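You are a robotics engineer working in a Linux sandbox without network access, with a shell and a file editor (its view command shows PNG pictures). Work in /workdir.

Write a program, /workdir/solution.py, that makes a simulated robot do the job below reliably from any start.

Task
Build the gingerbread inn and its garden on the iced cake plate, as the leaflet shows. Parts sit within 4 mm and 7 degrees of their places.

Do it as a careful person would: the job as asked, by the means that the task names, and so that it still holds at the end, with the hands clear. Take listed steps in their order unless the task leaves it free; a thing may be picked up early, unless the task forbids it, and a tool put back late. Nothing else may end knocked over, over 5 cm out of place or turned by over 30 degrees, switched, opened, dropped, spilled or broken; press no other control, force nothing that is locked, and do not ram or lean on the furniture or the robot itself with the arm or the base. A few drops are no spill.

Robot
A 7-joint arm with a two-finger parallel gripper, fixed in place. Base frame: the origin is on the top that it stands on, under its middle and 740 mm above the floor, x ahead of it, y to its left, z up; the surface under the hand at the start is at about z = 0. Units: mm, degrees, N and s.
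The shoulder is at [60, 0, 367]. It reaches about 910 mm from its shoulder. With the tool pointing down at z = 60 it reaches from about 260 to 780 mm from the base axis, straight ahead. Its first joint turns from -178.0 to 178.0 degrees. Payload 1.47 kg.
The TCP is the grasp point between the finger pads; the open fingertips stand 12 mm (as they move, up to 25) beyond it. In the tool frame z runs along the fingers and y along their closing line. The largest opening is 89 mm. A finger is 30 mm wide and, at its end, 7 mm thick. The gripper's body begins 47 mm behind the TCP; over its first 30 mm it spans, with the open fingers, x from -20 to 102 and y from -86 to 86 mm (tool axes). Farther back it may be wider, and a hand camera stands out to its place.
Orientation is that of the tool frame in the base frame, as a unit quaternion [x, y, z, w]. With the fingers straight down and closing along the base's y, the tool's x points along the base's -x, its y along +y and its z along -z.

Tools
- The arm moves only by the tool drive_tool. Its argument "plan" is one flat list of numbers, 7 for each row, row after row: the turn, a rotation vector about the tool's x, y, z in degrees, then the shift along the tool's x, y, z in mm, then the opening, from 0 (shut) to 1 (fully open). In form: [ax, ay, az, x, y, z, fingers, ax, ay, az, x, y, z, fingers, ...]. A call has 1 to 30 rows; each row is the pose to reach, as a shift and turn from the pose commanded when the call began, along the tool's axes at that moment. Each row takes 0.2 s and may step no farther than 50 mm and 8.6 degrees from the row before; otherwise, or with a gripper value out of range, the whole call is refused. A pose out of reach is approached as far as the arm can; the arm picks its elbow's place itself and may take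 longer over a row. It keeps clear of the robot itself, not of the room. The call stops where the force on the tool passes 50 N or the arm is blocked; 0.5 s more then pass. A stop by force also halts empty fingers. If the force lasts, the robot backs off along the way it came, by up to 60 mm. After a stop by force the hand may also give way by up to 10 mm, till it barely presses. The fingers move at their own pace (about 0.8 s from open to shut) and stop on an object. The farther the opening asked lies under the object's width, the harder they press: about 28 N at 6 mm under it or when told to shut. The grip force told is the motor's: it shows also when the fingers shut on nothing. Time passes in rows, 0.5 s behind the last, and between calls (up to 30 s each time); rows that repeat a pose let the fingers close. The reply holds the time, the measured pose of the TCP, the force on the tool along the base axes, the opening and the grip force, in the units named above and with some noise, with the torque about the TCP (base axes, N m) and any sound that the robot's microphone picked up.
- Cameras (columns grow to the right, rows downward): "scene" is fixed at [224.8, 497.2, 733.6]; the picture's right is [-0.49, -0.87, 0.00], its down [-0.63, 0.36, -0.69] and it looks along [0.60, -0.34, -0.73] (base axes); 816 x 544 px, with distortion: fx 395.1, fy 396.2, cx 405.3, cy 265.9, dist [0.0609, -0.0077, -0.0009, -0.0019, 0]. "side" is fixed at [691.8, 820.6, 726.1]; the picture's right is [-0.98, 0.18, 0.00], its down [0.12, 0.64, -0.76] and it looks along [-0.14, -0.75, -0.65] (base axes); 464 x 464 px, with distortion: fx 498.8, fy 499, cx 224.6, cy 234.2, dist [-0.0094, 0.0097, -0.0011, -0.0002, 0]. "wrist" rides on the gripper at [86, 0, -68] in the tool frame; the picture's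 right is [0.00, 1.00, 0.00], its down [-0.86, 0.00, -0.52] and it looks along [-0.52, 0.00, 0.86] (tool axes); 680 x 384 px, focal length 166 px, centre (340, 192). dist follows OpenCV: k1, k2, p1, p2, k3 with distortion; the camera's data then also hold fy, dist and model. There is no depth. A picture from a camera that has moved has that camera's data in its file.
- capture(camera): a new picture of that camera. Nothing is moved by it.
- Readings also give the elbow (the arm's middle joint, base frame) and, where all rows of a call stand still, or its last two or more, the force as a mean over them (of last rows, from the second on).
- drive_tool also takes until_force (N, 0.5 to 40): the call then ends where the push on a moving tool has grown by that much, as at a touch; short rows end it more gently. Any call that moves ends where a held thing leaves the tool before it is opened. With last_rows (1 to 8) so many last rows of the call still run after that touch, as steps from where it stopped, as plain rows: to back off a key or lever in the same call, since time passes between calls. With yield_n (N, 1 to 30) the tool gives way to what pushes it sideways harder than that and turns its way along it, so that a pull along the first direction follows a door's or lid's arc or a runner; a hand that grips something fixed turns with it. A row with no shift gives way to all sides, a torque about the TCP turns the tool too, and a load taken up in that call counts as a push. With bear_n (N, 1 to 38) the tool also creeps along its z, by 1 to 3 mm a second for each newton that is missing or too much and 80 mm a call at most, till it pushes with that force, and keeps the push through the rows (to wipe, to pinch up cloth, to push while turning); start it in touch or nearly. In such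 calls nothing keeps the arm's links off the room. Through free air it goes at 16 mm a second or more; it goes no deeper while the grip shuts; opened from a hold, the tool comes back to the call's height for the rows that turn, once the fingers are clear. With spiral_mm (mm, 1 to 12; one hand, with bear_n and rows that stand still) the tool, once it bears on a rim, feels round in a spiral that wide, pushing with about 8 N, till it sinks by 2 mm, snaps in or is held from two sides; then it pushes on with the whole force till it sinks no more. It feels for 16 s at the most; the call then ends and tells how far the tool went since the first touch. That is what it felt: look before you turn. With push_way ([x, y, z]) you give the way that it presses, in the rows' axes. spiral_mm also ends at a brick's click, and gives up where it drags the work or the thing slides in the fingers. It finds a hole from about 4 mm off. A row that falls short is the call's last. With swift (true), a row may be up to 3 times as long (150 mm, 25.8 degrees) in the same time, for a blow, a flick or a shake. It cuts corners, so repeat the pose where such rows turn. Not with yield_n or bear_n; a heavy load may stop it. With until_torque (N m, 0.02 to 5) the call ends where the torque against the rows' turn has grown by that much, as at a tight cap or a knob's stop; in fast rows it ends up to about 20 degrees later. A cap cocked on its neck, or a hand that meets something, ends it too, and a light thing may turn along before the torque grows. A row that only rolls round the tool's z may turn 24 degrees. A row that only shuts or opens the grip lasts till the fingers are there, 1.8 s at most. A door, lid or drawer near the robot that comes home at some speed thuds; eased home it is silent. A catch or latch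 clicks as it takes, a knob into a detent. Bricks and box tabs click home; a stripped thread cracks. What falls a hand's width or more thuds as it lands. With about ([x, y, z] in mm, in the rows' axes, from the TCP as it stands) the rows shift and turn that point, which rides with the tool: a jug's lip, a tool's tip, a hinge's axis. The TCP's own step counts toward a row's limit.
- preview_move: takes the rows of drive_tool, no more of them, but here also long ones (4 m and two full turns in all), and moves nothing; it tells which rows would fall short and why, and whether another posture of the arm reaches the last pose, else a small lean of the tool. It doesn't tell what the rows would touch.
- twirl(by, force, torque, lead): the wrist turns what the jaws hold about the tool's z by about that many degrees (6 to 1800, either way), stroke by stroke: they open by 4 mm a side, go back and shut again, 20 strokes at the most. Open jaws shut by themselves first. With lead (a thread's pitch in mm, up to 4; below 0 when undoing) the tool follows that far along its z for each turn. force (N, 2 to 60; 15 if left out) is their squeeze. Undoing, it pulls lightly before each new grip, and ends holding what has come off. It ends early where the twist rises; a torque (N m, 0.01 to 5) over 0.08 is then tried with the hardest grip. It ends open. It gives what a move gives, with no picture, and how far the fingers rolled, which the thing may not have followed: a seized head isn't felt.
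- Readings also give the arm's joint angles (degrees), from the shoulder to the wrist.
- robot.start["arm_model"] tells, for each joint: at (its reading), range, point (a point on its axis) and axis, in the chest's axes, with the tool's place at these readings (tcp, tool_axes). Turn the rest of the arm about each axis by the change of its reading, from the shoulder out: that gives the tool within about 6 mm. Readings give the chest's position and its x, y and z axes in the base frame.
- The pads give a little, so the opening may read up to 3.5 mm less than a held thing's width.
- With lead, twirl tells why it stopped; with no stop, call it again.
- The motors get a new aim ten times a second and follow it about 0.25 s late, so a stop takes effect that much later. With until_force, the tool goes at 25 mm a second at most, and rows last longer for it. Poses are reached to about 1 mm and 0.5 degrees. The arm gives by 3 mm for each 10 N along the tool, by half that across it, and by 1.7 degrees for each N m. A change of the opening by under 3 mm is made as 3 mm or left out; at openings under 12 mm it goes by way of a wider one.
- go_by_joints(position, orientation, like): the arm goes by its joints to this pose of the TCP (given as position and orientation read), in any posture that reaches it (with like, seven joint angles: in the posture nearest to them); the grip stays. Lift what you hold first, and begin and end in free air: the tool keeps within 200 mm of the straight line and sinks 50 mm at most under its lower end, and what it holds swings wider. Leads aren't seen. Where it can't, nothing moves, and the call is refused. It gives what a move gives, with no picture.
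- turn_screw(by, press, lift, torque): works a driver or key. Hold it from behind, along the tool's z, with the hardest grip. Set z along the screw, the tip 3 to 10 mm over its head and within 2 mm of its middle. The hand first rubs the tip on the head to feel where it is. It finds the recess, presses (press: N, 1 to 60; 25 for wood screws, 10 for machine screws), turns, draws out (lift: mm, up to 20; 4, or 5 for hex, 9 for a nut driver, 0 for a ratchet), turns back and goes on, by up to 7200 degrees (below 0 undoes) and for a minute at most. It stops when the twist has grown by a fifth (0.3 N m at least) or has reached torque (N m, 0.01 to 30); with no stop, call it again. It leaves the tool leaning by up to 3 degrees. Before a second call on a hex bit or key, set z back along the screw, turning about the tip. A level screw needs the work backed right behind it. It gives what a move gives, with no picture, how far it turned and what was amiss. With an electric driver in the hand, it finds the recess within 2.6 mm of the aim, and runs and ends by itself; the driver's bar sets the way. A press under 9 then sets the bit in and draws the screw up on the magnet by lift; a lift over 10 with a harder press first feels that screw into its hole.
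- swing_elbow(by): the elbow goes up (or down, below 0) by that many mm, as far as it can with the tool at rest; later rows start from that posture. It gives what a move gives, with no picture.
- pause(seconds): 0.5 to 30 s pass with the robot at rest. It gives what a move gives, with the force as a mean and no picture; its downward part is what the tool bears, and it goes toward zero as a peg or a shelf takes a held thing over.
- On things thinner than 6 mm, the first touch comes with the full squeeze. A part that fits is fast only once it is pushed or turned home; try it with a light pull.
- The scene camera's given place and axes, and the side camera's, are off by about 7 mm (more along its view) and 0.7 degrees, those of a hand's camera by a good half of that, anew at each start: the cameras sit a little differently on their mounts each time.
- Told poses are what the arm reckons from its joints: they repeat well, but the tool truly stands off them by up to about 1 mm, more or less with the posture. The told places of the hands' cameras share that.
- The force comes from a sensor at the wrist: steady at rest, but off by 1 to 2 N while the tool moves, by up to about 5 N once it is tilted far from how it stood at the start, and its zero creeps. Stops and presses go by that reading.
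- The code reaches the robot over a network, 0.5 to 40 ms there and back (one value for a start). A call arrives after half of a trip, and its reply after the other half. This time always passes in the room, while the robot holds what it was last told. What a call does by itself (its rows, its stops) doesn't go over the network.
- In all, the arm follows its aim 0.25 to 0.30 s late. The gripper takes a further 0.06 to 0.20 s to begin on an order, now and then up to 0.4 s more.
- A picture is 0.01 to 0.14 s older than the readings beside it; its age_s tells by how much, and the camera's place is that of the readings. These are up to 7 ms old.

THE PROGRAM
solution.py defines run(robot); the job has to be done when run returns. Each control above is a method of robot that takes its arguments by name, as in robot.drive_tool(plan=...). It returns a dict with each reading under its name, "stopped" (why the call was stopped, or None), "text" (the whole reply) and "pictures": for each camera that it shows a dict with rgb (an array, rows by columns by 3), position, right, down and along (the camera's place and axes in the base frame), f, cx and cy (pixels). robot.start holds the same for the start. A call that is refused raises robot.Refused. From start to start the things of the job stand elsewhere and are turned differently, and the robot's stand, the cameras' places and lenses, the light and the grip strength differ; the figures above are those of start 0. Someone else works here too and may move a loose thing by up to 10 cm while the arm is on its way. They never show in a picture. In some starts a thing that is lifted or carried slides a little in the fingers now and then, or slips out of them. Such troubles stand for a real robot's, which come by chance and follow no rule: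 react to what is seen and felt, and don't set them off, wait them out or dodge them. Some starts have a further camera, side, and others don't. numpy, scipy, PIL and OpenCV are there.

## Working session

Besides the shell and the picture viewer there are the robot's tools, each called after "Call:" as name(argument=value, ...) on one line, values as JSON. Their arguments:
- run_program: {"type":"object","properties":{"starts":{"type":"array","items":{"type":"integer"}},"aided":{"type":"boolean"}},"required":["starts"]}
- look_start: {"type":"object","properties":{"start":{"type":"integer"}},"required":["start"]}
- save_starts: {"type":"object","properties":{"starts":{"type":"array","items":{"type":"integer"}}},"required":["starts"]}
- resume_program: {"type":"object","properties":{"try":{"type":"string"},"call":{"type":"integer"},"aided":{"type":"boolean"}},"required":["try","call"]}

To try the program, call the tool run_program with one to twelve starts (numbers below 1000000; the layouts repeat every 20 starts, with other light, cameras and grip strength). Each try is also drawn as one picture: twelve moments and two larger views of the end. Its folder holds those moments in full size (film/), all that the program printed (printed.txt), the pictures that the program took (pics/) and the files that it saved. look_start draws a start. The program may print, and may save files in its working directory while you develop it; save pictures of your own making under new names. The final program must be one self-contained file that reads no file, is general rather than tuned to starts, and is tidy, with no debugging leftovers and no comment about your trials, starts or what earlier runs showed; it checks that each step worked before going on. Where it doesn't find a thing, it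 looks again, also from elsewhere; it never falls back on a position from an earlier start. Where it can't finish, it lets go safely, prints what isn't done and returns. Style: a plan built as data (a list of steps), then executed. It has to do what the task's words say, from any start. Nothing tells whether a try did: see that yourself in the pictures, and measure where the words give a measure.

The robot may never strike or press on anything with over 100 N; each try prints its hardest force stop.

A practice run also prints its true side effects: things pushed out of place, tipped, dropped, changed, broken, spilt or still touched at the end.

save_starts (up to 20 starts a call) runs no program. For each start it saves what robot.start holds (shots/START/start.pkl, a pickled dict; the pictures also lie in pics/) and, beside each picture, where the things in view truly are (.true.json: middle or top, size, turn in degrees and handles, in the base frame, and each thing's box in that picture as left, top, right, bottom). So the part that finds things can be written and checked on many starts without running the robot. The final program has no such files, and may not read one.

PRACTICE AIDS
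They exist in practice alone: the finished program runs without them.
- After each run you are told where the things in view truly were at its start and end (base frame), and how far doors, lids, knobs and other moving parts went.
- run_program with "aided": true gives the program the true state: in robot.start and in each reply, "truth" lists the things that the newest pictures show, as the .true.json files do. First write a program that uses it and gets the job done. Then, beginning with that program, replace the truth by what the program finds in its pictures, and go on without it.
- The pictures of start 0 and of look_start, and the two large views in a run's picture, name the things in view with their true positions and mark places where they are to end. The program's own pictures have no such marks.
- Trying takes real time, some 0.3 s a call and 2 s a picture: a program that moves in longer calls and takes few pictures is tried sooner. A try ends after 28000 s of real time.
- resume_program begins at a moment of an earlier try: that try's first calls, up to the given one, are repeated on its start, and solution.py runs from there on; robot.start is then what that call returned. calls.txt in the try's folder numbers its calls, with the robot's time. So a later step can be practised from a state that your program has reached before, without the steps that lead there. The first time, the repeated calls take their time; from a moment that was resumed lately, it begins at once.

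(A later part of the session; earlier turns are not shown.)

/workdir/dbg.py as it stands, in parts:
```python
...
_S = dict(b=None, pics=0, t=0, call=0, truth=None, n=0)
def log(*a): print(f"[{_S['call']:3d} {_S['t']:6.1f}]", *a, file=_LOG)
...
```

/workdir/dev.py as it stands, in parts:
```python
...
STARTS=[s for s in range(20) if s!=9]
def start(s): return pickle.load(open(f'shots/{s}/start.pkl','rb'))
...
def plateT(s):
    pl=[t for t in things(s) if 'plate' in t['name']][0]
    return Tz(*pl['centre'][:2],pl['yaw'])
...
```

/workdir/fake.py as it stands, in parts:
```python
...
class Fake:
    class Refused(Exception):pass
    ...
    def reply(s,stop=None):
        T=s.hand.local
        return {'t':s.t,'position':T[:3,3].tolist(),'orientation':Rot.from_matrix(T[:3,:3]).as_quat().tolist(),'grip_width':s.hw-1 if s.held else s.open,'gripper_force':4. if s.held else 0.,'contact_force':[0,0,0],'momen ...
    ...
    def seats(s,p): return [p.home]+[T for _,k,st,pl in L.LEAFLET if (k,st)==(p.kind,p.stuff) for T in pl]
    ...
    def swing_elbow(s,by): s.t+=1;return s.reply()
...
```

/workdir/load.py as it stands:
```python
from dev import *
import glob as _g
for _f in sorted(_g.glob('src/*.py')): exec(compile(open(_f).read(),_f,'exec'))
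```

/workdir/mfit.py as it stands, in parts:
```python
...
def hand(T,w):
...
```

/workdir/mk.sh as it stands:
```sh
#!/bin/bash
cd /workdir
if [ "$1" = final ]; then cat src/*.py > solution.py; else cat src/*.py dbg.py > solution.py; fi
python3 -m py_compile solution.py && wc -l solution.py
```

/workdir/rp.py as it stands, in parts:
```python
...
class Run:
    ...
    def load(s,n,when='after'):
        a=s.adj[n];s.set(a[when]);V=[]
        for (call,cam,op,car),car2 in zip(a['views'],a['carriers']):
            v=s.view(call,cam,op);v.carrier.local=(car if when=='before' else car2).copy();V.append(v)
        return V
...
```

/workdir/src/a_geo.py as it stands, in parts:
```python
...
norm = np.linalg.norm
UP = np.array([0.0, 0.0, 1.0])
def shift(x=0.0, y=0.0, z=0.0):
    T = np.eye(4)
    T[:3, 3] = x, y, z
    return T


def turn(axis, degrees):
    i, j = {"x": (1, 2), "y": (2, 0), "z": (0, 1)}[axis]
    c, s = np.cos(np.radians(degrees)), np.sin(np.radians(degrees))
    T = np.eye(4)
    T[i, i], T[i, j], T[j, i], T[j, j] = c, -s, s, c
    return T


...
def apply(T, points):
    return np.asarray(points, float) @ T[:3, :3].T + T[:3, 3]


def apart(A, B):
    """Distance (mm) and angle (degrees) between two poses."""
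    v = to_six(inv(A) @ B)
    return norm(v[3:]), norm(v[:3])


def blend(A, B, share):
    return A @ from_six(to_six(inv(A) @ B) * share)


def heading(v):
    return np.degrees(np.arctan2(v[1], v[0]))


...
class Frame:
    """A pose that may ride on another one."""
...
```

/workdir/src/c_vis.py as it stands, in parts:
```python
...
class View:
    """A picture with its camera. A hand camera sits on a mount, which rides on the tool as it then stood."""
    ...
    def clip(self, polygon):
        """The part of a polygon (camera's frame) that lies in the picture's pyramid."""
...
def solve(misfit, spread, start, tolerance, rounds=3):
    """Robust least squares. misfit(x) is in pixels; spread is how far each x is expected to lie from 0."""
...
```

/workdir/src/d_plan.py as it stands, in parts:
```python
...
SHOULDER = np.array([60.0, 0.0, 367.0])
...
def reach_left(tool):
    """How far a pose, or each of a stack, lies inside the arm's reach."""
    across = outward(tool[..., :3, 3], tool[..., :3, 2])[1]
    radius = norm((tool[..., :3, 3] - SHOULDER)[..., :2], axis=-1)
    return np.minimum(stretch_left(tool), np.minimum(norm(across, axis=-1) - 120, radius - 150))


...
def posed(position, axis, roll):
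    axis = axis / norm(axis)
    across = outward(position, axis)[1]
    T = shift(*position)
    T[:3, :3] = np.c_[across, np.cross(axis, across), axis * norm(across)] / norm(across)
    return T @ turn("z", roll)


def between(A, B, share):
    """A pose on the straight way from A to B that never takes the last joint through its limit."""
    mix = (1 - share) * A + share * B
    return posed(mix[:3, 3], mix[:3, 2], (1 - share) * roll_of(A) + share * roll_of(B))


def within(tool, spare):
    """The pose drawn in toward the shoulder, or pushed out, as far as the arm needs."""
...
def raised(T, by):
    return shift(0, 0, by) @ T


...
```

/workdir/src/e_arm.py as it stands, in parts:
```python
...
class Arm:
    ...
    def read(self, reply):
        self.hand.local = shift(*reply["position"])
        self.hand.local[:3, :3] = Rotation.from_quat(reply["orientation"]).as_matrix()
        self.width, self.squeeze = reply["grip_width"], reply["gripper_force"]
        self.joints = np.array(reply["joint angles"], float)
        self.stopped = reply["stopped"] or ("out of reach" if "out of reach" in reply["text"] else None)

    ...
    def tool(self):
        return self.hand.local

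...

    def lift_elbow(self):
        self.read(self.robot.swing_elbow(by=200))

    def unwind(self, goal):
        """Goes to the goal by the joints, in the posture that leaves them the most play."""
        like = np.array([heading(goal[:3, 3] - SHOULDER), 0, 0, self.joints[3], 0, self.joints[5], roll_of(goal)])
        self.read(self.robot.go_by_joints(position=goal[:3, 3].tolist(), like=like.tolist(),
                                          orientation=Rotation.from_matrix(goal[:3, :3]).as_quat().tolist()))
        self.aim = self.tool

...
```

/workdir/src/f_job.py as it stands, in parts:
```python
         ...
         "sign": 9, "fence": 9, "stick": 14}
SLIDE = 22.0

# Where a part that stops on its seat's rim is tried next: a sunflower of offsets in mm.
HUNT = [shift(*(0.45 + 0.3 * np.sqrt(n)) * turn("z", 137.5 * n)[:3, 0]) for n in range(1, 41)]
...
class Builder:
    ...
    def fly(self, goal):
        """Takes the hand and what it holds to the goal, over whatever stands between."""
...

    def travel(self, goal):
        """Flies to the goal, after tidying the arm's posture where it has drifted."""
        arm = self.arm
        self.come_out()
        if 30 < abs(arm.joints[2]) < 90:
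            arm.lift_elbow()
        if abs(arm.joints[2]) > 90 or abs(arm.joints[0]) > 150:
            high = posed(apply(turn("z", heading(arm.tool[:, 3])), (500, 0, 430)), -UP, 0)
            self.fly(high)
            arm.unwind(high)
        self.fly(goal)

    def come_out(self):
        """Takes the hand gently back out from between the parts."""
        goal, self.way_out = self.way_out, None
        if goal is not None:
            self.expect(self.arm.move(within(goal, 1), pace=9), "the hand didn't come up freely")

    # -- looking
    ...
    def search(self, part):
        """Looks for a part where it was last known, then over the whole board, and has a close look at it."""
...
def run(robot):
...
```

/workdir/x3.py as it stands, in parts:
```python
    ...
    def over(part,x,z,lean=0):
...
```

View /workdir/v/a.png

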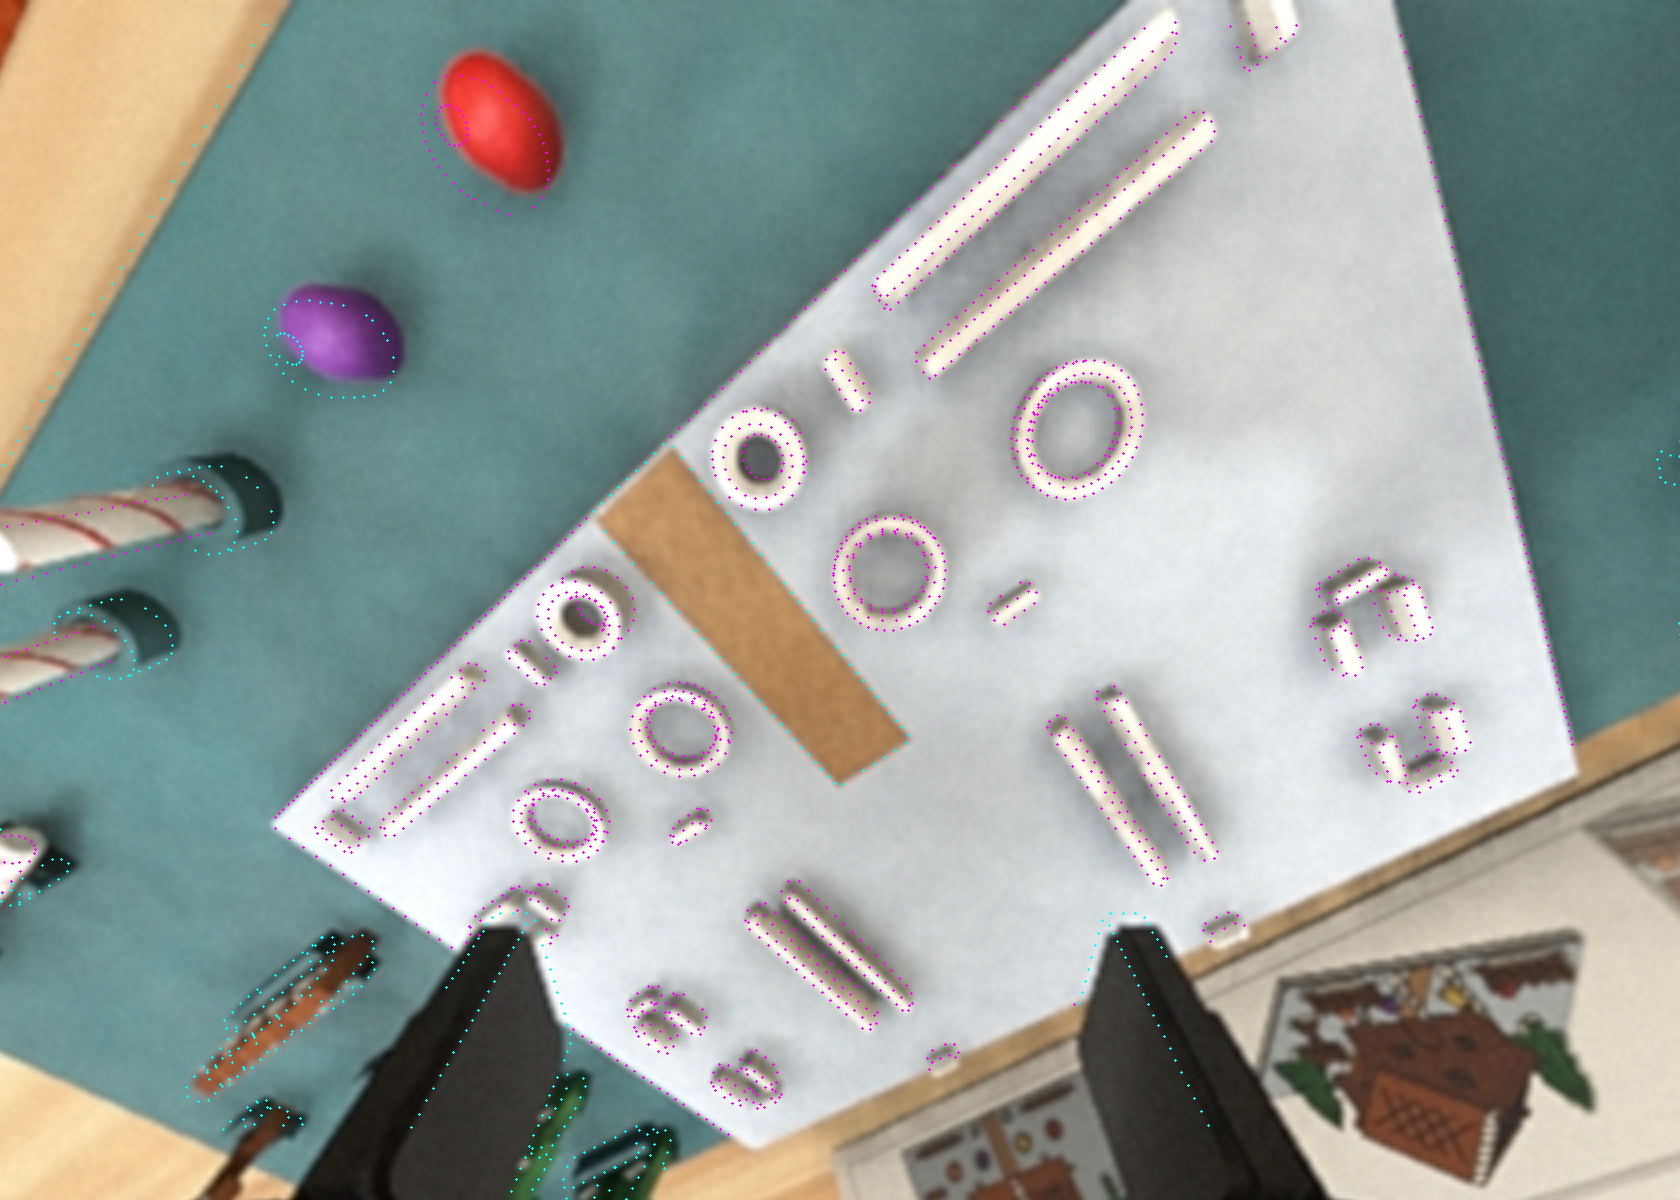

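```bash
cd /workdir && ls runs/016_start19 && sed -n '100,103p' runs/016_start19/calls.txt | cut -c1-400; cat fake.py; grep -n "go_by\|Refus" runs/016_start19/log.txt | head -5 | cut -c1-400; cat runs/016_start19/printed.txt | head -12 | cut -c1-250
```

```text
adj.pkl
calls.txt
end.pkl
film
film.png
log.txt
pics
printed.txt
solution.py
100 206.0 s drive_tool
101 207.8 s drive_tool
102 213.0 s drive_tool
103 213.0 s capture
"""Offline stand-in: python3 fake.py START [event ...]; events: slide:N, slip:N, topple:N, move:N (N = pick number)"""
import sys,os,importlib.util
from dev import start,plateT,np,cv2,Rot
sys.path.insert(0,'/workdir');s0=start(int(sys.argv[1]));P=plateT(int(sys.argv[1]));os.makedirs('/tmp/fk'+sys.argv[1],exist_ok=True)
import load as L
os.chdir('/tmp/fk'+sys.argv[1])
import solution as S
EV={int(e.split(':')[1]):e.split(':')[0] for e in sys.argv[2:]}
class Fake:
    class Refused(Exception):pass
    def __init__(s):
        s.W=L.Frame(P);s.fix=L.board_solids(s.W)+L.plate_solids(s.W);s.parts=L.kit_parts(s.W)
        s.hand=L.Frame(L.shift(*s0['position']));s.hand.local[:3,:3]=Rot.from_quat(s0['orientation']).as_matrix();s.open=88.9;s.held=None;s.n=0;s.t=0;s.ev=None
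        s.start=s.reply();s.start['pictures']={c:s.pic(c) for c in('wrist','scene')}
    def reply(s,stop=None):
        T=s.hand.local
        return {'t':s.t,'position':T[:3,3].tolist(),'orientation':Rot.from_matrix(T[:3,:3]).as_quat().tolist(),'grip_width':s.hw-1 if s.held else s.open,'gripper_force':4. if s.held else 0.,'contact_force':[0,0,0],'moment':[0,0,0],'joint angles':[0,0,[0,40,0,0,0,0,0,0,0,0,0,0,0,0,0,0,0,0,0,0,0,0,120][int(s.t)%23],0,0,0,0],'stopped':stop,'text':'','pictures':{}}
    def pic(s,cam):
        p=dict(s0['pictures'][cam])
        if cam=='wrist':
            T=s.hand.local@L.MOUNT;p.update(position=T[:3,3],right=T[:3,0],down=T[:3,1],along=T[:3,2])
        v=L.View(p,L.Frame(L.MOUNT) if cam=='wrist' else None,s.open);B=s.fix+s.parts+v.hand;lab=v.draw(B)[0]
        st=np.array([L.STUFFS.index(b.stuff) for b in B]+[L.STUFFS.index('wood')])[lab];y,x=np.indices(st.shape);st[(st==L.STUFFS.index('mint'))&((x+y)%12<3)]=L.STUFFS.index('stripe')
        c=L.PALETTE;g=((c[:,2]+1.4)*10-c[:,0]-c[:,1])/3;rgb=np.exp(np.c_[g+c[:,0],g,g+c[:,1]])-8
        p['rgb']=cv2.GaussianBlur(np.clip(rgb[st],0,255),(0,0),.7).astype(np.uint8);return p
    def capture(s,camera):
        r=s.reply();r['pictures']={camera:s.pic(camera)};return r
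    def seats(s,p): return [p.home]+[T for _,k,st,pl in L.LEAFLET if (k,st)==(p.kind,p.stuff) for T in pl]
    def drive_tool(s,plan,until_force=None,**k):
        A=s.hand.local;rows=np.reshape(plan,(-1,7));last=np.eye(4);s.t+=.2*len(rows)+.5
        assert 1<=len(rows)<=30
        for r in rows:
            D=L.from_six(r[:6]);mm,dg=L.apart(last,D);last=D
            if mm>50 or dg>8.6 or not 0<=r[6]<=1: raise AssertionError(f'refused {mm} {dg} {r[6]}')
            was=s.hand.local;s.hand.local=A@D;s.open=r[6]*88.9;p=s.held
            if L.reach_left(s.hand.local)<-1: print('REACH',L.reach_left(s.hand.local))
            if p:
                mid=lambda T:L.apply(T,p.middle);near=min(s.seats(p),key=lambda T:L.norm(mid(P@T)-mid(p.pose)))
                if s.open>s.hw+1:
                    s.held=None;p.put(p.pose,s.W)
                    if L.norm(mid(P@near)-mid(p.pose))<15: p.local=near
                elif s.ev and p.pose[2,3]>s.z0+20:
                    e,s.ev=s.ev,None;print('EVENT',e,p.name)
                    if e=='slide': p.put(L.raised(p.pose,-7),s.hand)
                    elif e=='move':
                        q=s.parts[-2];q.local=L.shift(-25,25,0)@q.local
                    else:
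                        s.held=None;p.parent=s.W;p.local=p.home@(L.shift(6,0,0)@L.turn('x',9) if e=='slip' and p.kind in L.OUTLINES else np.eye(4) if e=='slip' else L.shift(0,-13,p.width/2-(15.5 if p.kind=='ridge' else 0))@L.turn('z',170 if p.kind in L.ROUND else 0)@L.turn('x',90))
                        if e=='gone': p.local=L.shift(0,0,-700)
                        return s.reply('held thing left')
                elif until_force and L.norm((mid(P@near)-mid(p.pose))[:2])<10 and (mid(P@near)-mid(p.pose))[2]>1:
                    s.hand.local=L.raised(s.hand.local,(mid(P@near)-mid(p.pose))[2]);return s.reply('force')
            else:
                for p in s.parts:
                    q=L.apply(L.inv(s.hand.local)@p.pose,L.cloud(p.shape));q=q[(abs(q[:,0])<15)&(q[:,2]>-15)&(q[:,2]<L.fingertip(s.open))&(abs(q[:,1])<s.open/2+8)]
                    if len(q) and np.ptp(q[:,1])>s.open+.3:
                        s.held=p;s.hw=np.ptp(q[:,1]) if np.ptp(q[:,1])>25 else p.width;p.put(p.pose,s.hand);s.n+=1;s.ev=EV.get(s.n);s.z0=p.pose[2,3];break
        return s.reply()
    def swing_elbow(s,by): s.t+=1;return s.reply()
    def go_by_joints(s,position,orientation,like):
        s.t+=1;s.hand.local=L.shift(*position);s.hand.local[:3,:3]=Rot.from_quat(orientation).as_matrix();return s.reply()
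F=Fake();S.run(F)
print('t',F.t,'unplaced',[p.name for p in F.parts if not any(p.local is T for T in F.seats(p)[1:])])
Step 5, ridge: the move was cut short.
Step 5, ridge: it found no way there; nothing moved.
Step 5, ridge: the move was cut short.
Step 5, ridge: it found no way there; nothing moved.
Step 5, ridge: the move was cut short.
Step 5, ridge: it found no way there; nothing moved.
Step 5, ridge: the move was cut short.
Step 5, ridge: it found no way there; nothing moved.
Not done: ['ridge', 'split fir', 'split fir', 'pointed fir', 'pointed fir', 'gumdrop', 'gumdrop', 'gumdrop', 'gumdrop', 'sign', 'fence', 'fence', 'stick', 'stick']
    ~~~~~~~~~~~~~~^^^^^^^^^^^^^^^^^^^^^^^^^^^^^^^^^^^^^^^^^^^
  File "solution.py", line 1254, in view_from
    self.travel(within(goal, 15))
```

```bash
cd /workdir && export OMP_NUM_THREADS=1 && cat > kin.py <<'E'
import numpy as np,pickle,cv2
from scipy.spatial.transform import Rotation as _R
_M=pickle.load(open('/workdir/shots/0/start.pkl','rb'))['arm_model']
AT=np.array(_M['at']);RANGE=np.array(_M['range']);PT=np.array(_M['point'])+(0,0,367.2);AX=np.array(_M['axis']);AX=AX/np.linalg.norm(AX,axis=1)[:,None]
T0=np.eye(4);T0[:3,:3]=_R.from_matrix(np.array(_M['tool_axes']).T).as_matrix();T0[:3,3]=np.array(_M['tcp'])+(0,0,367.2)
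def fk(q,jac=False):
    T=np.eye(4);ax=[];pt=[]
    for a,p,d in zip(AX,PT,np.radians(np.asarray(q)-AT)):
        ax.append(T[:3,:3]@a);pt.append(T[:3,:3]@p+T[:3,3])
        E=np.eye(4);E[:3,:3]=cv2.Rodrigues(a*d)[0];E[:3,3]=p-E[:3,:3]@p;T=T@E
    T=T@T0
    if not jac: return T
    ax=np.array(ax);pt=np.array(pt)
    return T,np.r_[ax.T,np.cross(ax,T[:3,3]-pt).T/300],pt
def err(T,G): return np.r_[cv2.Rodrigues(G[:3,:3]@T[:3,:3].T)[0].ravel(),(G[:3,3]-T[:3,3])/300]
def ik(q,G,it=8,W=np.ones(7),damp=0.01):
    q=np.array(q,float)
    for _ in range(it):
        T,J,_p=fk(q,True);e=err(T,G)
        if abs(e).max()<3e-4:break
        w=W.copy()
        for _ in range(3):
            Jw=J*w;d=np.degrees(w*(Jw.T@np.linalg.solve(Jw@Jw.T+damp**2*np.eye(6),e)))
            d*=min(1,15/abs(d).max())
            bad=((q+d<RANGE[:,0])&(q<=RANGE[:,0]))|((q+d>RANGE[:,1])&(q>=RANGE[:,1]))
            if not bad.any():break
            w[bad]=0
        q=np.clip(q+d,RANGE[:,0],RANGE[:,1])
    return q
E
cat > k1.py <<'E'
from load import *
from kin import *
import re,sys
E=[];
for d in sorted(glob.glob('runs/016*')):
    L=[(l,np.array([int(x) for x in m.group(1).split()],float)) for l in open(d+'/log.txt') if (m:=re.search(r'J \[([^\]]*)\]',l))]
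    for (l0,q0),(l1,q1) in zip(L,L[1:]):
        if 'drive' not in l1 or 'reach' in l1 or abs(q1-q0).max()<25: continue
        A,B=fk(q0),fk(q1);q=q0
        h=max(A[2,3],B[2,3])+20
        A2,B2=raised(A,h-A[2,3]),raised(B,h-B[2,3])
        for G in [blend(A,A2,s) for s in np.linspace(0,1,6)]+[within(between(A2,B2,s),6) for s in np.linspace(0,1,30)]+[blend(B2,B,s) for s in np.linspace(0,1,6)]: q=ik(q,G)
        E.append(abs(q-q1).max())
        if '19' in d and len(E)%1==0 and int(l1[1:4])<122: print(l1[:22],q0.astype(int),q1.astype(int),(q-q1).astype(int))
print(np.percentile(E,[25,50,75,90,99]))
print(fk([0,0,0,90,0,90,0]), fk([0,0,0,90,0,90,0],True)[2])
E
python3 k1.py
```

```text
[  5   15.6]     drive [-12  18  17 106  -6  56   4] [ -25   33   31  108  -24   46 -104] [ 2  0 -3  0  2  0 -1]
[  8   20.4]     drive [ -18   31   23  108  -17   44 -109] [  1  40   8  88 -17  70 -50] [0 0 0 0 0 0 0]
[ 10   24.5]     drive [  1  40   8  88 -17  70 -50] [  2  31   1 109  -1  40   1] [0 0 0 0 0 0 0]
[ 12   28.4]     drive [  2  31   1 109  -1  40   1] [ 18  42 -14  87  -2  69  61] [-1  0  1  0 -1  0  0]
[ 14   32.4]     drive [ 18  42 -14  87  -2  69  61] [ 24  31 -22 109  16  44 109] [0 0 0 0 0 0 0]
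[ 16   43.2]     drive [ 24  31 -22 109  16  44 109] [  5  57  -4  71 -38  37 -41] [0 0 0 0 0 0 0]
[ 17   46.4]     drive [  5  57  -4  71 -38  37 -41] [  3  72  -1  48 -49  43 -96] [0 0 0 0 0 0 0]
[ 23   60.6]     drive [  3  76  -2  44 -48  43 -96] [ 17  55  -3  72 -15  92 -22] [0 0 0 0 0 0 0]
[ 32   75.6]     drive [ 17  53  -3  73 -15  93 -22] [ 13  62 -23  67  -6  34  58] [0 0 0 0 0 0 0]
[ 38   90.2]     drive [ 13  65 -23  66  -6  33  59] [ -39   26   24  130   58   18 -114] [-35  15  27   4 -75  -9  56]
[ 47  104.9]     drive [ -38   22   23  132   56   20 -111] [ -6  57 -22  58  18  63  24] [-4 -1  8  0 -8  0  3]
[ 53  117.8]     drive [ -6  58 -22  60  18  61  24] [ 25   4 -28 131  -4  41  48] [0 0 0 0 0 0 0]
[ 63  136.3]     drive [ 24   8 -27 133  -1  36  46] [-11  56 -20  58  18  68  19] [ 0  0 -1  0  1  0  0]
[ 69  148.9]     drive [-12  57 -19  59  18  66  19] [ 22  19 -21 110   8  52  46] [-1  0  1  0  0  0  0]
[ 79  167.8]     drive [ 20  22 -20 112  10  47  44] [ -2  61 -21  56  14  56  31] [ 0  0  1  0 -1  0  0]
[ 85  182.3]     drive [ -2  63 -21  56  13  53  31] [-20  38   4  94  32  86 -65] [-3  0  4  0 -2 -1  1]
[ 96  200.5]     drive [-22  43   4  87  31  89 -66] [  6  65 -28  54  16  52  36] [0 0 0 0 0 0 0]
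[102  213.0]     drive [  6  66 -28  54  16  51  36] [ 73  28 -76 152 -20 -21 -18] [  0   3  -4  -1 -14  -1  13]
[114  233.3]     drive [ 44  13 -28 154  48 -29 -79] [ 28  72  25  46 154 -65 -84] [  6  -1 -19  -1  20   1  -9]
[121  248.2]     drive [ -39   78   93   82  101  -95 -176] [ -37   38   71   70  144  -95 -153] [ 16 -10 -37  -2  20   5 -15]
[ 0.68  1.48  3.56 11.08 51.08]
[[  1.    -0.    -0.   531.  ]
 [ -0.    -1.    -0.    -0.03]
 [ -0.     0.    -1.   490.89]
 [  0.     0.     0.     1.  ]] [[ 60.     0.   367.2 ]
 [ 60.     0.   367.2 ]
 [ 60.    -0.02 660.23]
 [112.51  -0.02 660.23]
 [455.01  -0.04 737.69]
 [455.01  -0.04 737.69]
 [531.    -0.03 640.69]]
```

```bash
cd /workdir && export OMP_NUM_THREADS=1 && python3 - <<'E'
from load import *
for s in STARTS:
    P=plateT(s);print(s,P[:2,3].round(),'r',round(norm(P[:2,3])),'bear',round(heading(P[:,3])),'yaw',round(heading(P[:,0])),'rel',round((heading(P[:,1])-heading(P[:,3])+180)%360-180),np.rint(start(s)['joint angles']).astype(int),np.rint(start(s)['position']))
E
grep -h "swing\|go_by" runs/01[456]*/log.txt -B1 | grep -o "^\[.\{22\}\|J \[.*\]" | paste - - | head -40
```

```text
0 [559.  43.] r 561 bear 4 yaw 135 rel -139 [-97 -50  64 122  44  86 133] [458. -70. 361.]
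1 [249. 438.] r 504 bear 60 yaw 96 rel 126 [105 -15   6 127   2  69 -70] [-87. 368. 363.]
2 [360. 350.] r 502 bear 44 yaw 91 rel 137 [  67   -5    6  134    1   51 -108] [186. 399. 260.]
3 [ 325. -348.] r 476 bear -47 yaw 0 rel 137 [-73 -28   4 140   2  68 110] [ 183. -306.  346.]
4 [ 423. -309.] r 524 bear -36 yaw -7 rel 119 [-48   4  -1 115   0  61 131] [ 378. -368.  309.]
5 [579.  84.] r 585 bear 8 yaw 140 rel -138 [-43 -11  16 132   3  59 150] [ 425. -184.  306.]
6 [523.  28.] r 524 bear 3 yaw 40 rel 127 [  34    4    7  114   -1   62 -140] [433. 313. 317.]
7 [510.  36.] r 511 bear 4 yaw 48 rel 134 [  50  -26    7  143    3   63 -126] [242. 284. 320.]
8 [ 285. -408.] r 498 bear -55 yaw 2 rel 147 [-51  -9   4 134   1  55 133] [ 342. -294.  286.]
10 [552. -10.] r 552 bear -1 yaw 138 rel -131 [  37    4    6  120    0   57 -137] [412. 322. 286.]
11 [377. 350.] r 514 bear 43 yaw 93 rel 140 [ 89  -5   6 121   1  64 -85] [ 18. 442. 334.]
12 [559.   9.] r 559 bear 1 yaw 140 rel -131 [   4    8   24  121   -4   52 -149] [485. 223. 254.]
13 [ 357. -374.] r 517 bear -46 yaw 5 rel 141 [-65 -26   6 146   3  60 119] [ 230. -285.  301.]
14 [ 333. -377.] r 503 bear -49 yaw -2 rel 137 [-68 -13   5 137   2  56 116] [ 241. -344.  293.]
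15 [ 329. -397.] r 516 bear -50 yaw 2 rel 142 [-80 -19   5 139   2  60 104] [ 154. -353.  313.]
16 [579.  95.] r 587 bear 9 yaw 141 rel -138 [  91  -36  -67  130  -35   70 -138] [455.  89. 313.]
17 [388. 348.] r 521 bear 42 yaw 87 rel 135 [  90  -34  -68  131  -35   67 -140] [455.  84. 299.]
18 [ 412. -360.] r 547 bear -41 yaw 1 rel 132 [-52 -15  28 126   8  68 152] [ 437. -151.  359.]
19 [585.  12.] r 585 bear 1 yaw 131 rel -140 [-58 -25  26 144  12  59 139] [ 358. -175.  294.]
[  0    0.0] J [-80.3 -	[  1    0.9]     go_by 
J [-76 -19   1 139   0  60 105]	[  0    0.0] J [  90.6 
[  1    1.9]     go_by 	J [  35  -12  -21  132   -5   60 -163]
[  0    0.0] J [  89.6 	[  1    1.9]     go_by 
J [  33  -12  -20  133   -4   58 -164]	[  0    0.0] J [-52.1 -
[  1    1.1]     go_by 	J [-39 -14  15 126   4  68 155]
[  1    2.0]     swing 	J [-55 -18  40 126  12  69 159]
[  4    9.9]   fit0 boa	[  5   11.3]     swing 
J [-27  18  37 110 -13  56   9]	[  6   16.9]     drive 
J [-37  36  49 113 -37  47 -95]	[  8   18.4]     swing 
J [  -8   26   17  115  -11   40 -112]	[ 12   27.4] pick wall#
[ 13   33.2]     swing 	J [ 95  24 -32 122  20  39 106]
[  3    8.7]   fit0 boa	[  4   10.2]     swing 
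J [-11  18  16 105  -6  57   4]	[  5   15.8]     drive 
J [ -25   33   31  108  -24   46 -104]	[  7   16.9]     swing 
J [ -19   31   24  108  -18   44 -108]	[  3    8.7]   fit0 boa
[  4   10.2]     swing 	J [  1  19  11 104  -4  57   3]
[  1    1.9]     swing 	J [-56 -19  41 126  13  69 159]
[  4    9.9]   fit0 boa	[  5   11.2]     swing 
J [-26  18  36 110 -12  57   9]	[  6   16.8]     drive 
J [-37  36  48 114 -37  47 -95]	[  8   18.2]     swing 
J [  -8   26   17  115  -11   40 -112]	[140  280.1] pick ridge
[141  282.8]     swing 	J [ 81  22 -55 150  71 -18 -91]
[147  295.0] put ridge@	[148  296.5]     swing 
J [ 61  38 -21 110  22  36  72]	[157  310.6] pick split
[158  311.9]     swing 	J [ 34   9 -33 123   6  50 -46]
[173  338.6] pick split	[174  340.1]     swing 
J [  0  29  -9 107   6  44 -57]	[ 12   27.3] pick wall#
[ 13   32.3]     swing 	J [ 94  24 -31 122  19  39 106]
[ 65  132.0] put gable@	[ 66  133.0]     swing 
J [ 68 -49 -29 181 -30  48 -27]	[ 82  162.7] put roof@[
[ 83  163.6]     swing 	J [ 74  -5 -45 158  -9  26 -59]
[ 95  186.0]     drive 	J [ 94  -1 -25 101   0  80   0]
[ 96  187.2]     go_by 	J [ 94  -1 -25 101   0  80   0]
[102  198.5] put roof@[	[103  199.5]     swing 
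J [ 68 -16 -38 166 -21  28 -46]	[443  798.6]   fit64 pu
[444  803.2]     swing 	J [ 32  37  27  93 -20  54 -84]
[521  934.7] pick fence	[522  936.5]     swing 
J [ 44  33  26 119  24   6 -57]	[567 1011.6] pick stick
[568 1012.8]     swing 	J [ 82  26 -27 119  19  39  81]
```

```bash
cd /workdir && export OMP_NUM_THREADS=1 && python3 - <<'E'
s=open('fake.py').read()
s=s.replace('''sys.path.insert(0,'/workdir');s0=start(int(sys.argv[1]));P=plateT(int(sys.argv[1]));''','''import kin
sys.path.insert(0,'/workdir');N=int(sys.argv[1]);s0=start(N%20);P=plateT(N%20)
BLIND='blind' in sys.argv;sys.argv=[a for a in sys.argv if a!='blind']
if N>=20:
    g=np.random.default_rng(N);D=np.eye(4);D[:3,:3]=Rot.from_euler('z',g.uniform(-8,8),degrees=True).as_matrix();D[:2,3]=g.uniform(-15,15,2);P=P@D
''')
s=s.replace("s.open=88.9;s.held=None;","s.open=88.9;s.held=None;s.q=kin.ik(s0['joint angles'],s.hand.local);s.Q=[];s.cnt=collections.Counter();")
s=s.replace("import sys,os,importlib.util","import sys,os,collections")
s=s.replace("[0,0,[0,40,0,0,0,0,0,0,0,0,0,0,0,0,0,0,0,0,0,0,0,0,120][int(s.t)%23],0,0,0,0],'stopped':stop,'text':''","s.q.tolist(),'stopped':stop,'text':text").replace("def reply(s,stop=None)","def reply(s,stop=None,text='')")
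s=s.replace("s.start=s.reply();","s.start=s.reply();s.start['arm_model']=s0['arm_model'];s.start['chest position']=s0['chest position'];s.start['chest axes']=s0['chest axes'];")
s=s.replace("""        v=L.View(p,""","""        if BLIND: return p
        v=L.View(p,""")
s=s.replace("""            if L.reach_left(s.hand.local)<-1: print('REACH',L.reach_left(s.hand.local))
""","""            s.q=kin.ik(kin.ik(s.q,L.blend(was,s.hand.local,.5)),s.hand.local,30);s.Q.append(np.r_[s.q,kin.fk(s.q,True)[2][3,2],s.t])
            mm,dg=L.apart(kin.fk(s.q),s.hand.local)
            if mm>2 or dg>1: s.hand.local=kin.fk(s.q);s.cnt['REACH']+=1;return s.reply(text='out of reach')
""")
s=s[:s.index("    def swing_elbow")]+'''    def swing_elbow(s,by):
        s.t+=1;s.cnt['swing']+=1;z=lambda q:kin.fk(q,True)[2][3,2]
        for _ in range(30):
            n=np.linalg.svd(kin.fk(s.q,True)[1])[2][-1];c=max((kin.ik(s.q+k*n,s.hand.local) for k in(-4,4)),key=z)
            if z(c)<z(s.q)+.4:break
            s.q=c
        return s.reply()
    def go_by_joints(s,position,orientation,like):
        G=L.shift(*position);G[:3,:3]=Rot.from_quat(orientation).as_matrix();q=kin.ik(like,G,60);a,b=s.hand.local[:3,3],G[:3,3]
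        W=np.array([kin.fk(s.q+(q-s.q)*u)[:3,3] for u in np.linspace(0,1,30)]);off=np.linalg.norm(W[:,None]-np.linspace(a,b,30),axis=2).min(1).max()
        if off>200 or W[:,2].min()<min(a[2],b[2])-50 or L.apart(kin.fk(q),G)[0]>2:
            s.cnt['REFUSED']+=1;S.log('refused',s.q,q,off,W[:,2].min()-min(a[2],b[2]));raise s.Refused('no way')
        s.t+=1+abs(q-s.q).max()/60;s.cnt['joints']+=1;s.q=q;s.hand.local=G;return s.reply()
F=Fake()
if BLIND:
    def vinit(v,picture,mount=None,opening=0):
        v.carrier=L.Frame(F.hand.local);v.size=(0,0)
    S.View.__init__=vinit;S.find_board=lambda v:(1,P);S.adjust=lambda v,b,loose,r:{f:(1000,1000) for f in loose};S.presence=lambda v,b:{}
    S.locate=lambda v,part,*a:F.parts[S._S['b'].parts.index(part)].pose
S.run(F)
Q=np.array(F.Q);Q=Q[Q[:,8]>10];m=np.minimum(Q[:,:7]-kin.RANGE[:,0],kin.RANGE[:,1]-Q[:,:7]).min(0)
print(N,'t',round(F.t),'left',sum(not any(p.local is T for T in F.seats(p)[1:]) for p in F.parts),'margin',m.astype(int),'J6',int(Q[:,5].min()),'elbow',int(Q[:,7].min()),'step',int(abs(np.diff(Q[:,:7],axis=0)).max(1)[np.diff(Q[:,8])==0].max()),dict(F.cnt))
'''
open('fake.py','w').write(s)
E
./mk.sh && time python3 fake.py 19 blind 2>&1 | tail -4 | cut -c1-200
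```

```text
1586 solution.py
    raise Trouble(otherwise)
solution.Trouble: the move was cut short

19 t 317 left 14 margin [93 34 80 24  0  0  0] J6 -95 elbow 348 step 44 {'swing': 8, 'REACH': 5, 'REFUSED': 4}
real	0m8.829s
user	0m8.599s
sys	0m0.143s
```

```bash
cd /workdir && export OMP_NUM_THREADS=1 && cat > all.sh <<'E'
#!/bin/bash
export OMP_NUM_THREADS=1
seq $1 $2 | awk '$1%20!=9' | xargs -P2 -I{} sh -c "python3 fake.py {} blind $3 $4 $5 2>&1 | grep '^Step\|^[0-9]* t \|Error' | uniq | tail -3 | cut -c1-170"
E
chmod +x all.sh; time ./all.sh 0 19
```

```text
Step 5, ridge: no way.
0 t 220 left 14 margin [ 16  36  18  27 116  71  59] J6 -23 elbow 360 step 18 {'swing': 4, 'REFUSED': 9}
1 t 558 left 0 margin [ 36  37 120   0  44  75  55] J6 5 elbow 372 step 17 {'swing': 9}
2 t 581 left 0 margin [18 35 64  3 63 85 57] J6 2 elbow 367 step 17 {'swing': 6, 'joints': 1}
3 t 570 left 0 margin [ 84  44 143   8  80  94  58] J6 18 elbow 407 step 15 {'swing': 1}
4 t 556 left 0 margin [ 66  37 121   0  53  73  57] J6 6 elbow 370 step 17 {'swing': 6}
5 t 591 left 0 margin [ 58  34  88  18 100  46  53] J6 -48 elbow 349 step 24 {'swing': 8}
6 t 563 left 0 margin [100  38 116   0  58  74  54] J6 14 elbow 374 step 17 {'swing': 8}
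7 t 569 left 0 margin [121  39 138   3  69  88  57] J6 17 elbow 381 step 14 {'swing': 6}
8 t 563 left 0 margin [ 58  35 125  23 101  93  58] J6 14 elbow 368 step 13 {'swing': 5}
Step 5, ridge: the move was cut short.
Step 5, ridge: no way.
10 t 316 left 14 margin [95 37 77 18  0  0  0] J6 -95 elbow 380 step 33 {'swing': 6, 'REACH': 5, 'REFUSED': 4}
Step 5, ridge: the move was cut short.
Step 5, ridge: no way.
12 t 318 left 14 margin [94 38 78 19  0  0  0] J6 -95 elbow 369 step 37 {'swing': 5, 'REACH': 5, 'REFUSED': 4}
11 t 571 left 0 margin [ 75  36 131   8  72  87  54] J6 16 elbow 371 step 18 {'swing': 7}
13 t 561 left 0 margin [ 79  33 126  18  91  90  58] J6 17 elbow 360 step 20 {'swing': 2}
14 t 584 left 0 margin [ 58  38 137  12  84  86  58] J6 19 elbow 376 step 14 {'swing': 2}
15 t 575 left 0 margin [ 65  29 116  19  90  88  58] J6 17 elbow 345 step 20 {'swing': 2}
16 t 590 left 0 margin [ 57  35  88  19 102  46  52] J6 -48 elbow 354 step 24 {'swing': 8}
17 t 579 left 0 margin [ 30  37  77   5 107  72  54] J6 -22 elbow 372 step 16 {'swing': 7, 'joints': 1}
18 t 569 left 1 margin [78 26 37 13 78 81 62] J6 7 elbow 329 step 18 {'swing': 4, 'joints': 1}
Step 5, ridge: the move was cut short.
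Step 5, ridge: no way.
19 t 317 left 14 margin [93 34 80 24  0  0  0] J6 -95 elbow 348 step 44 {'swing': 8, 'REACH': 5, 'REFUSED': 4}
real	2m56.210s
user	5m40.200s
sys	0m3.358s
```

```bash
cd /workdir && export OMP_NUM_THREADS=1 && grep -h refused /tmp/fk0/log.txt | head -2; grep -B3 -A3 "TROUBLE\|SEAT.* [1-9][0-9]* " /tmp/fk18/log.txt | head; python3 - <<'E'
s=open('src/f_job.py').read()
old=s[s.index('    def travel(self, goal):'):s.index('    def come_out(self):')]
new='''    def travel(self, goal):
        """Flies to the goal, after tidying the arm's posture where it has drifted."""
        self.come_out()
        if self.arm.twisted(2.5 if self.held else 1):
            self.untwist()
        self.fly(goal)

    def untwist(self):
        """Takes the arm by its joints into an easy posture, high over everything. A wrist that has turned over
        comes back only while the hand is in line with the forearm."""
        arm, ahead = self.arm, turn("z", heading(self.arm.tool[:3, 3] - SHOULDER))
        if arm.joints[5] > -35:
            self.fly(within(raised(arm.tool, FREE_AIR - arm.tool[2, 3]), 30))
        if arm.joints[5] <= -35:
            self.fly(posed(SHOULDER + apply(ahead, (590, 0, FREE_AIR - SHOULDER[2])), apply(ahead, (1, 0, -0.6)), 0))
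        arm.unwind(posed(SHOULDER + apply(ahead, (440, 0, FREE_AIR - SHOULDER[2])), -UP, 0))

'''
s=s.replace(old,new).replace("SLIDE = 22.0\n","SLIDE = 22.0\nFREE_AIR = 420.0\n")
open('src/f_job.py','w').write(s)
s=open('src/e_arm.py').read()
old=s[s.index('    def lift_elbow'):s.index('    def unwind')]
new='''    def twisted(self, leeway):
        """Whether the elbow has drifted aside, or the wrist is about to turn over."""
        return abs(self.joints[2]) > 35 * leeway or abs(self.joints[4]) > 50 + 25 * leeway or self.joints[5] < 35 - 25 * leeway

'''
open('src/e_arm.py','w').write(s.replace(old,new))
E
./mk.sh; ./all.sh 0 19
```

```text
[115  203.7] refused [ 156.5    8.4 -156.8  108.4    3.4   79.3   -2.8] [  1.7  -7.6   0.  108.4  -0.   79.2  -0. ] 59.96247136155669 -59.79372561243599
[116  205.8] refused [ 156.5    8.4 -156.8  108.4    3.4   79.3   -2.8] [  1.7  -7.6   0.  108.4  -0.   79.2  -0. ] 59.96247136155664 -59.793725612435935
1593 solution.py
Step 5, ridge: no way.
0 t 217 left 14 margin [ 15  37  20  24 118  74  63] J6 -20 elbow 362 step 16 {'joints': 1, 'REFUSED': 9}
1 t 563 left 0 margin [ 57  39 122   0  47  81  51] J6 6 elbow 378 step 17 {'joints': 3}
2 t 578 left 0 margin [ 91  35 127   2  64  84  57] J6 14 elbow 366 step 15 {'joints': 2}
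3 t 576 left 0 margin [ 73  45 113   8  80  95  58] J6 18 elbow 410 step 15 {'joints': 2}
4 t 571 left 0 margin [ 67  32 112   0  54  79  49] J6 7 elbow 353 step 17 {'joints': 4}
Step 5, ridge: no way.
5 t 225 left 14 margin [ 15  34  23  21 113  58  55] J6 -36 elbow 350 step 30 {'joints': 1, 'REFUSED': 9}
6 t 569 left 0 margin [121  34 121   0  58  82  54] J6 14 elbow 360 step 17 {'joints': 3}
7 t 568 left 0 margin [130  41 139   2  69  89  57] J6 17 elbow 388 step 13 {'joints': 1}
Step 5, ridge: no way.
10 t 225 left 14 margin [  3  40   0  19 109  56  54] J6 -38 elbow 378 step 32 {'joints': 1, 'REFUSED': 9}
8 t 563 left 0 margin [ 60  39 125  23  98  96  58] J6 14 elbow 381 step 13 {'joints': 1}
Step 5, ridge: no way.
12 t 217 left 14 margin [ 16  38  14  18 124  59  62] J6 -35 elbow 369 step 29 {'REFUSED': 9}
11 t 572 left 0 margin [ 75  39 118   7  72  89  54] J6 17 elbow 382 step 15 {'joints': 2}
14 t 591 left 0 margin [ 58  36 130  12  84  90  60] J6 19 elbow 370 step 13 {'joints': 2}
13 t 563 left 0 margin [ 79  40 139  18  91  95  57] J6 18 elbow 384 step 15 {'joints': 1}
Step 5, ridge: no way.
16 t 219 left 14 margin [ 17  36  27  22 111  59  55] J6 -35 elbow 356 step 30 {'joints': 1, 'REFUSED': 9}
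15 t 577 left 0 margin [35 29 85 19 94 88 61] J6 0 elbow 345 step 13 {'joints': 1}
17 t 579 left 0 margin [ 30  38  71   4 109  77  54] J6 -17 elbow 373 step 17 {'joints': 3}
Step 5, ridge: no way.
19 t 225 left 14 margin [ 24  35  23  22 122  66  58] J6 -28 elbow 351 step 17 {'joints': 2, 'REFUSED': 9}
18 t 576 left 1 margin [ 78  29 123  13  75  83  45] J6 14 elbow 341 step 15 {'joints': 3}
```

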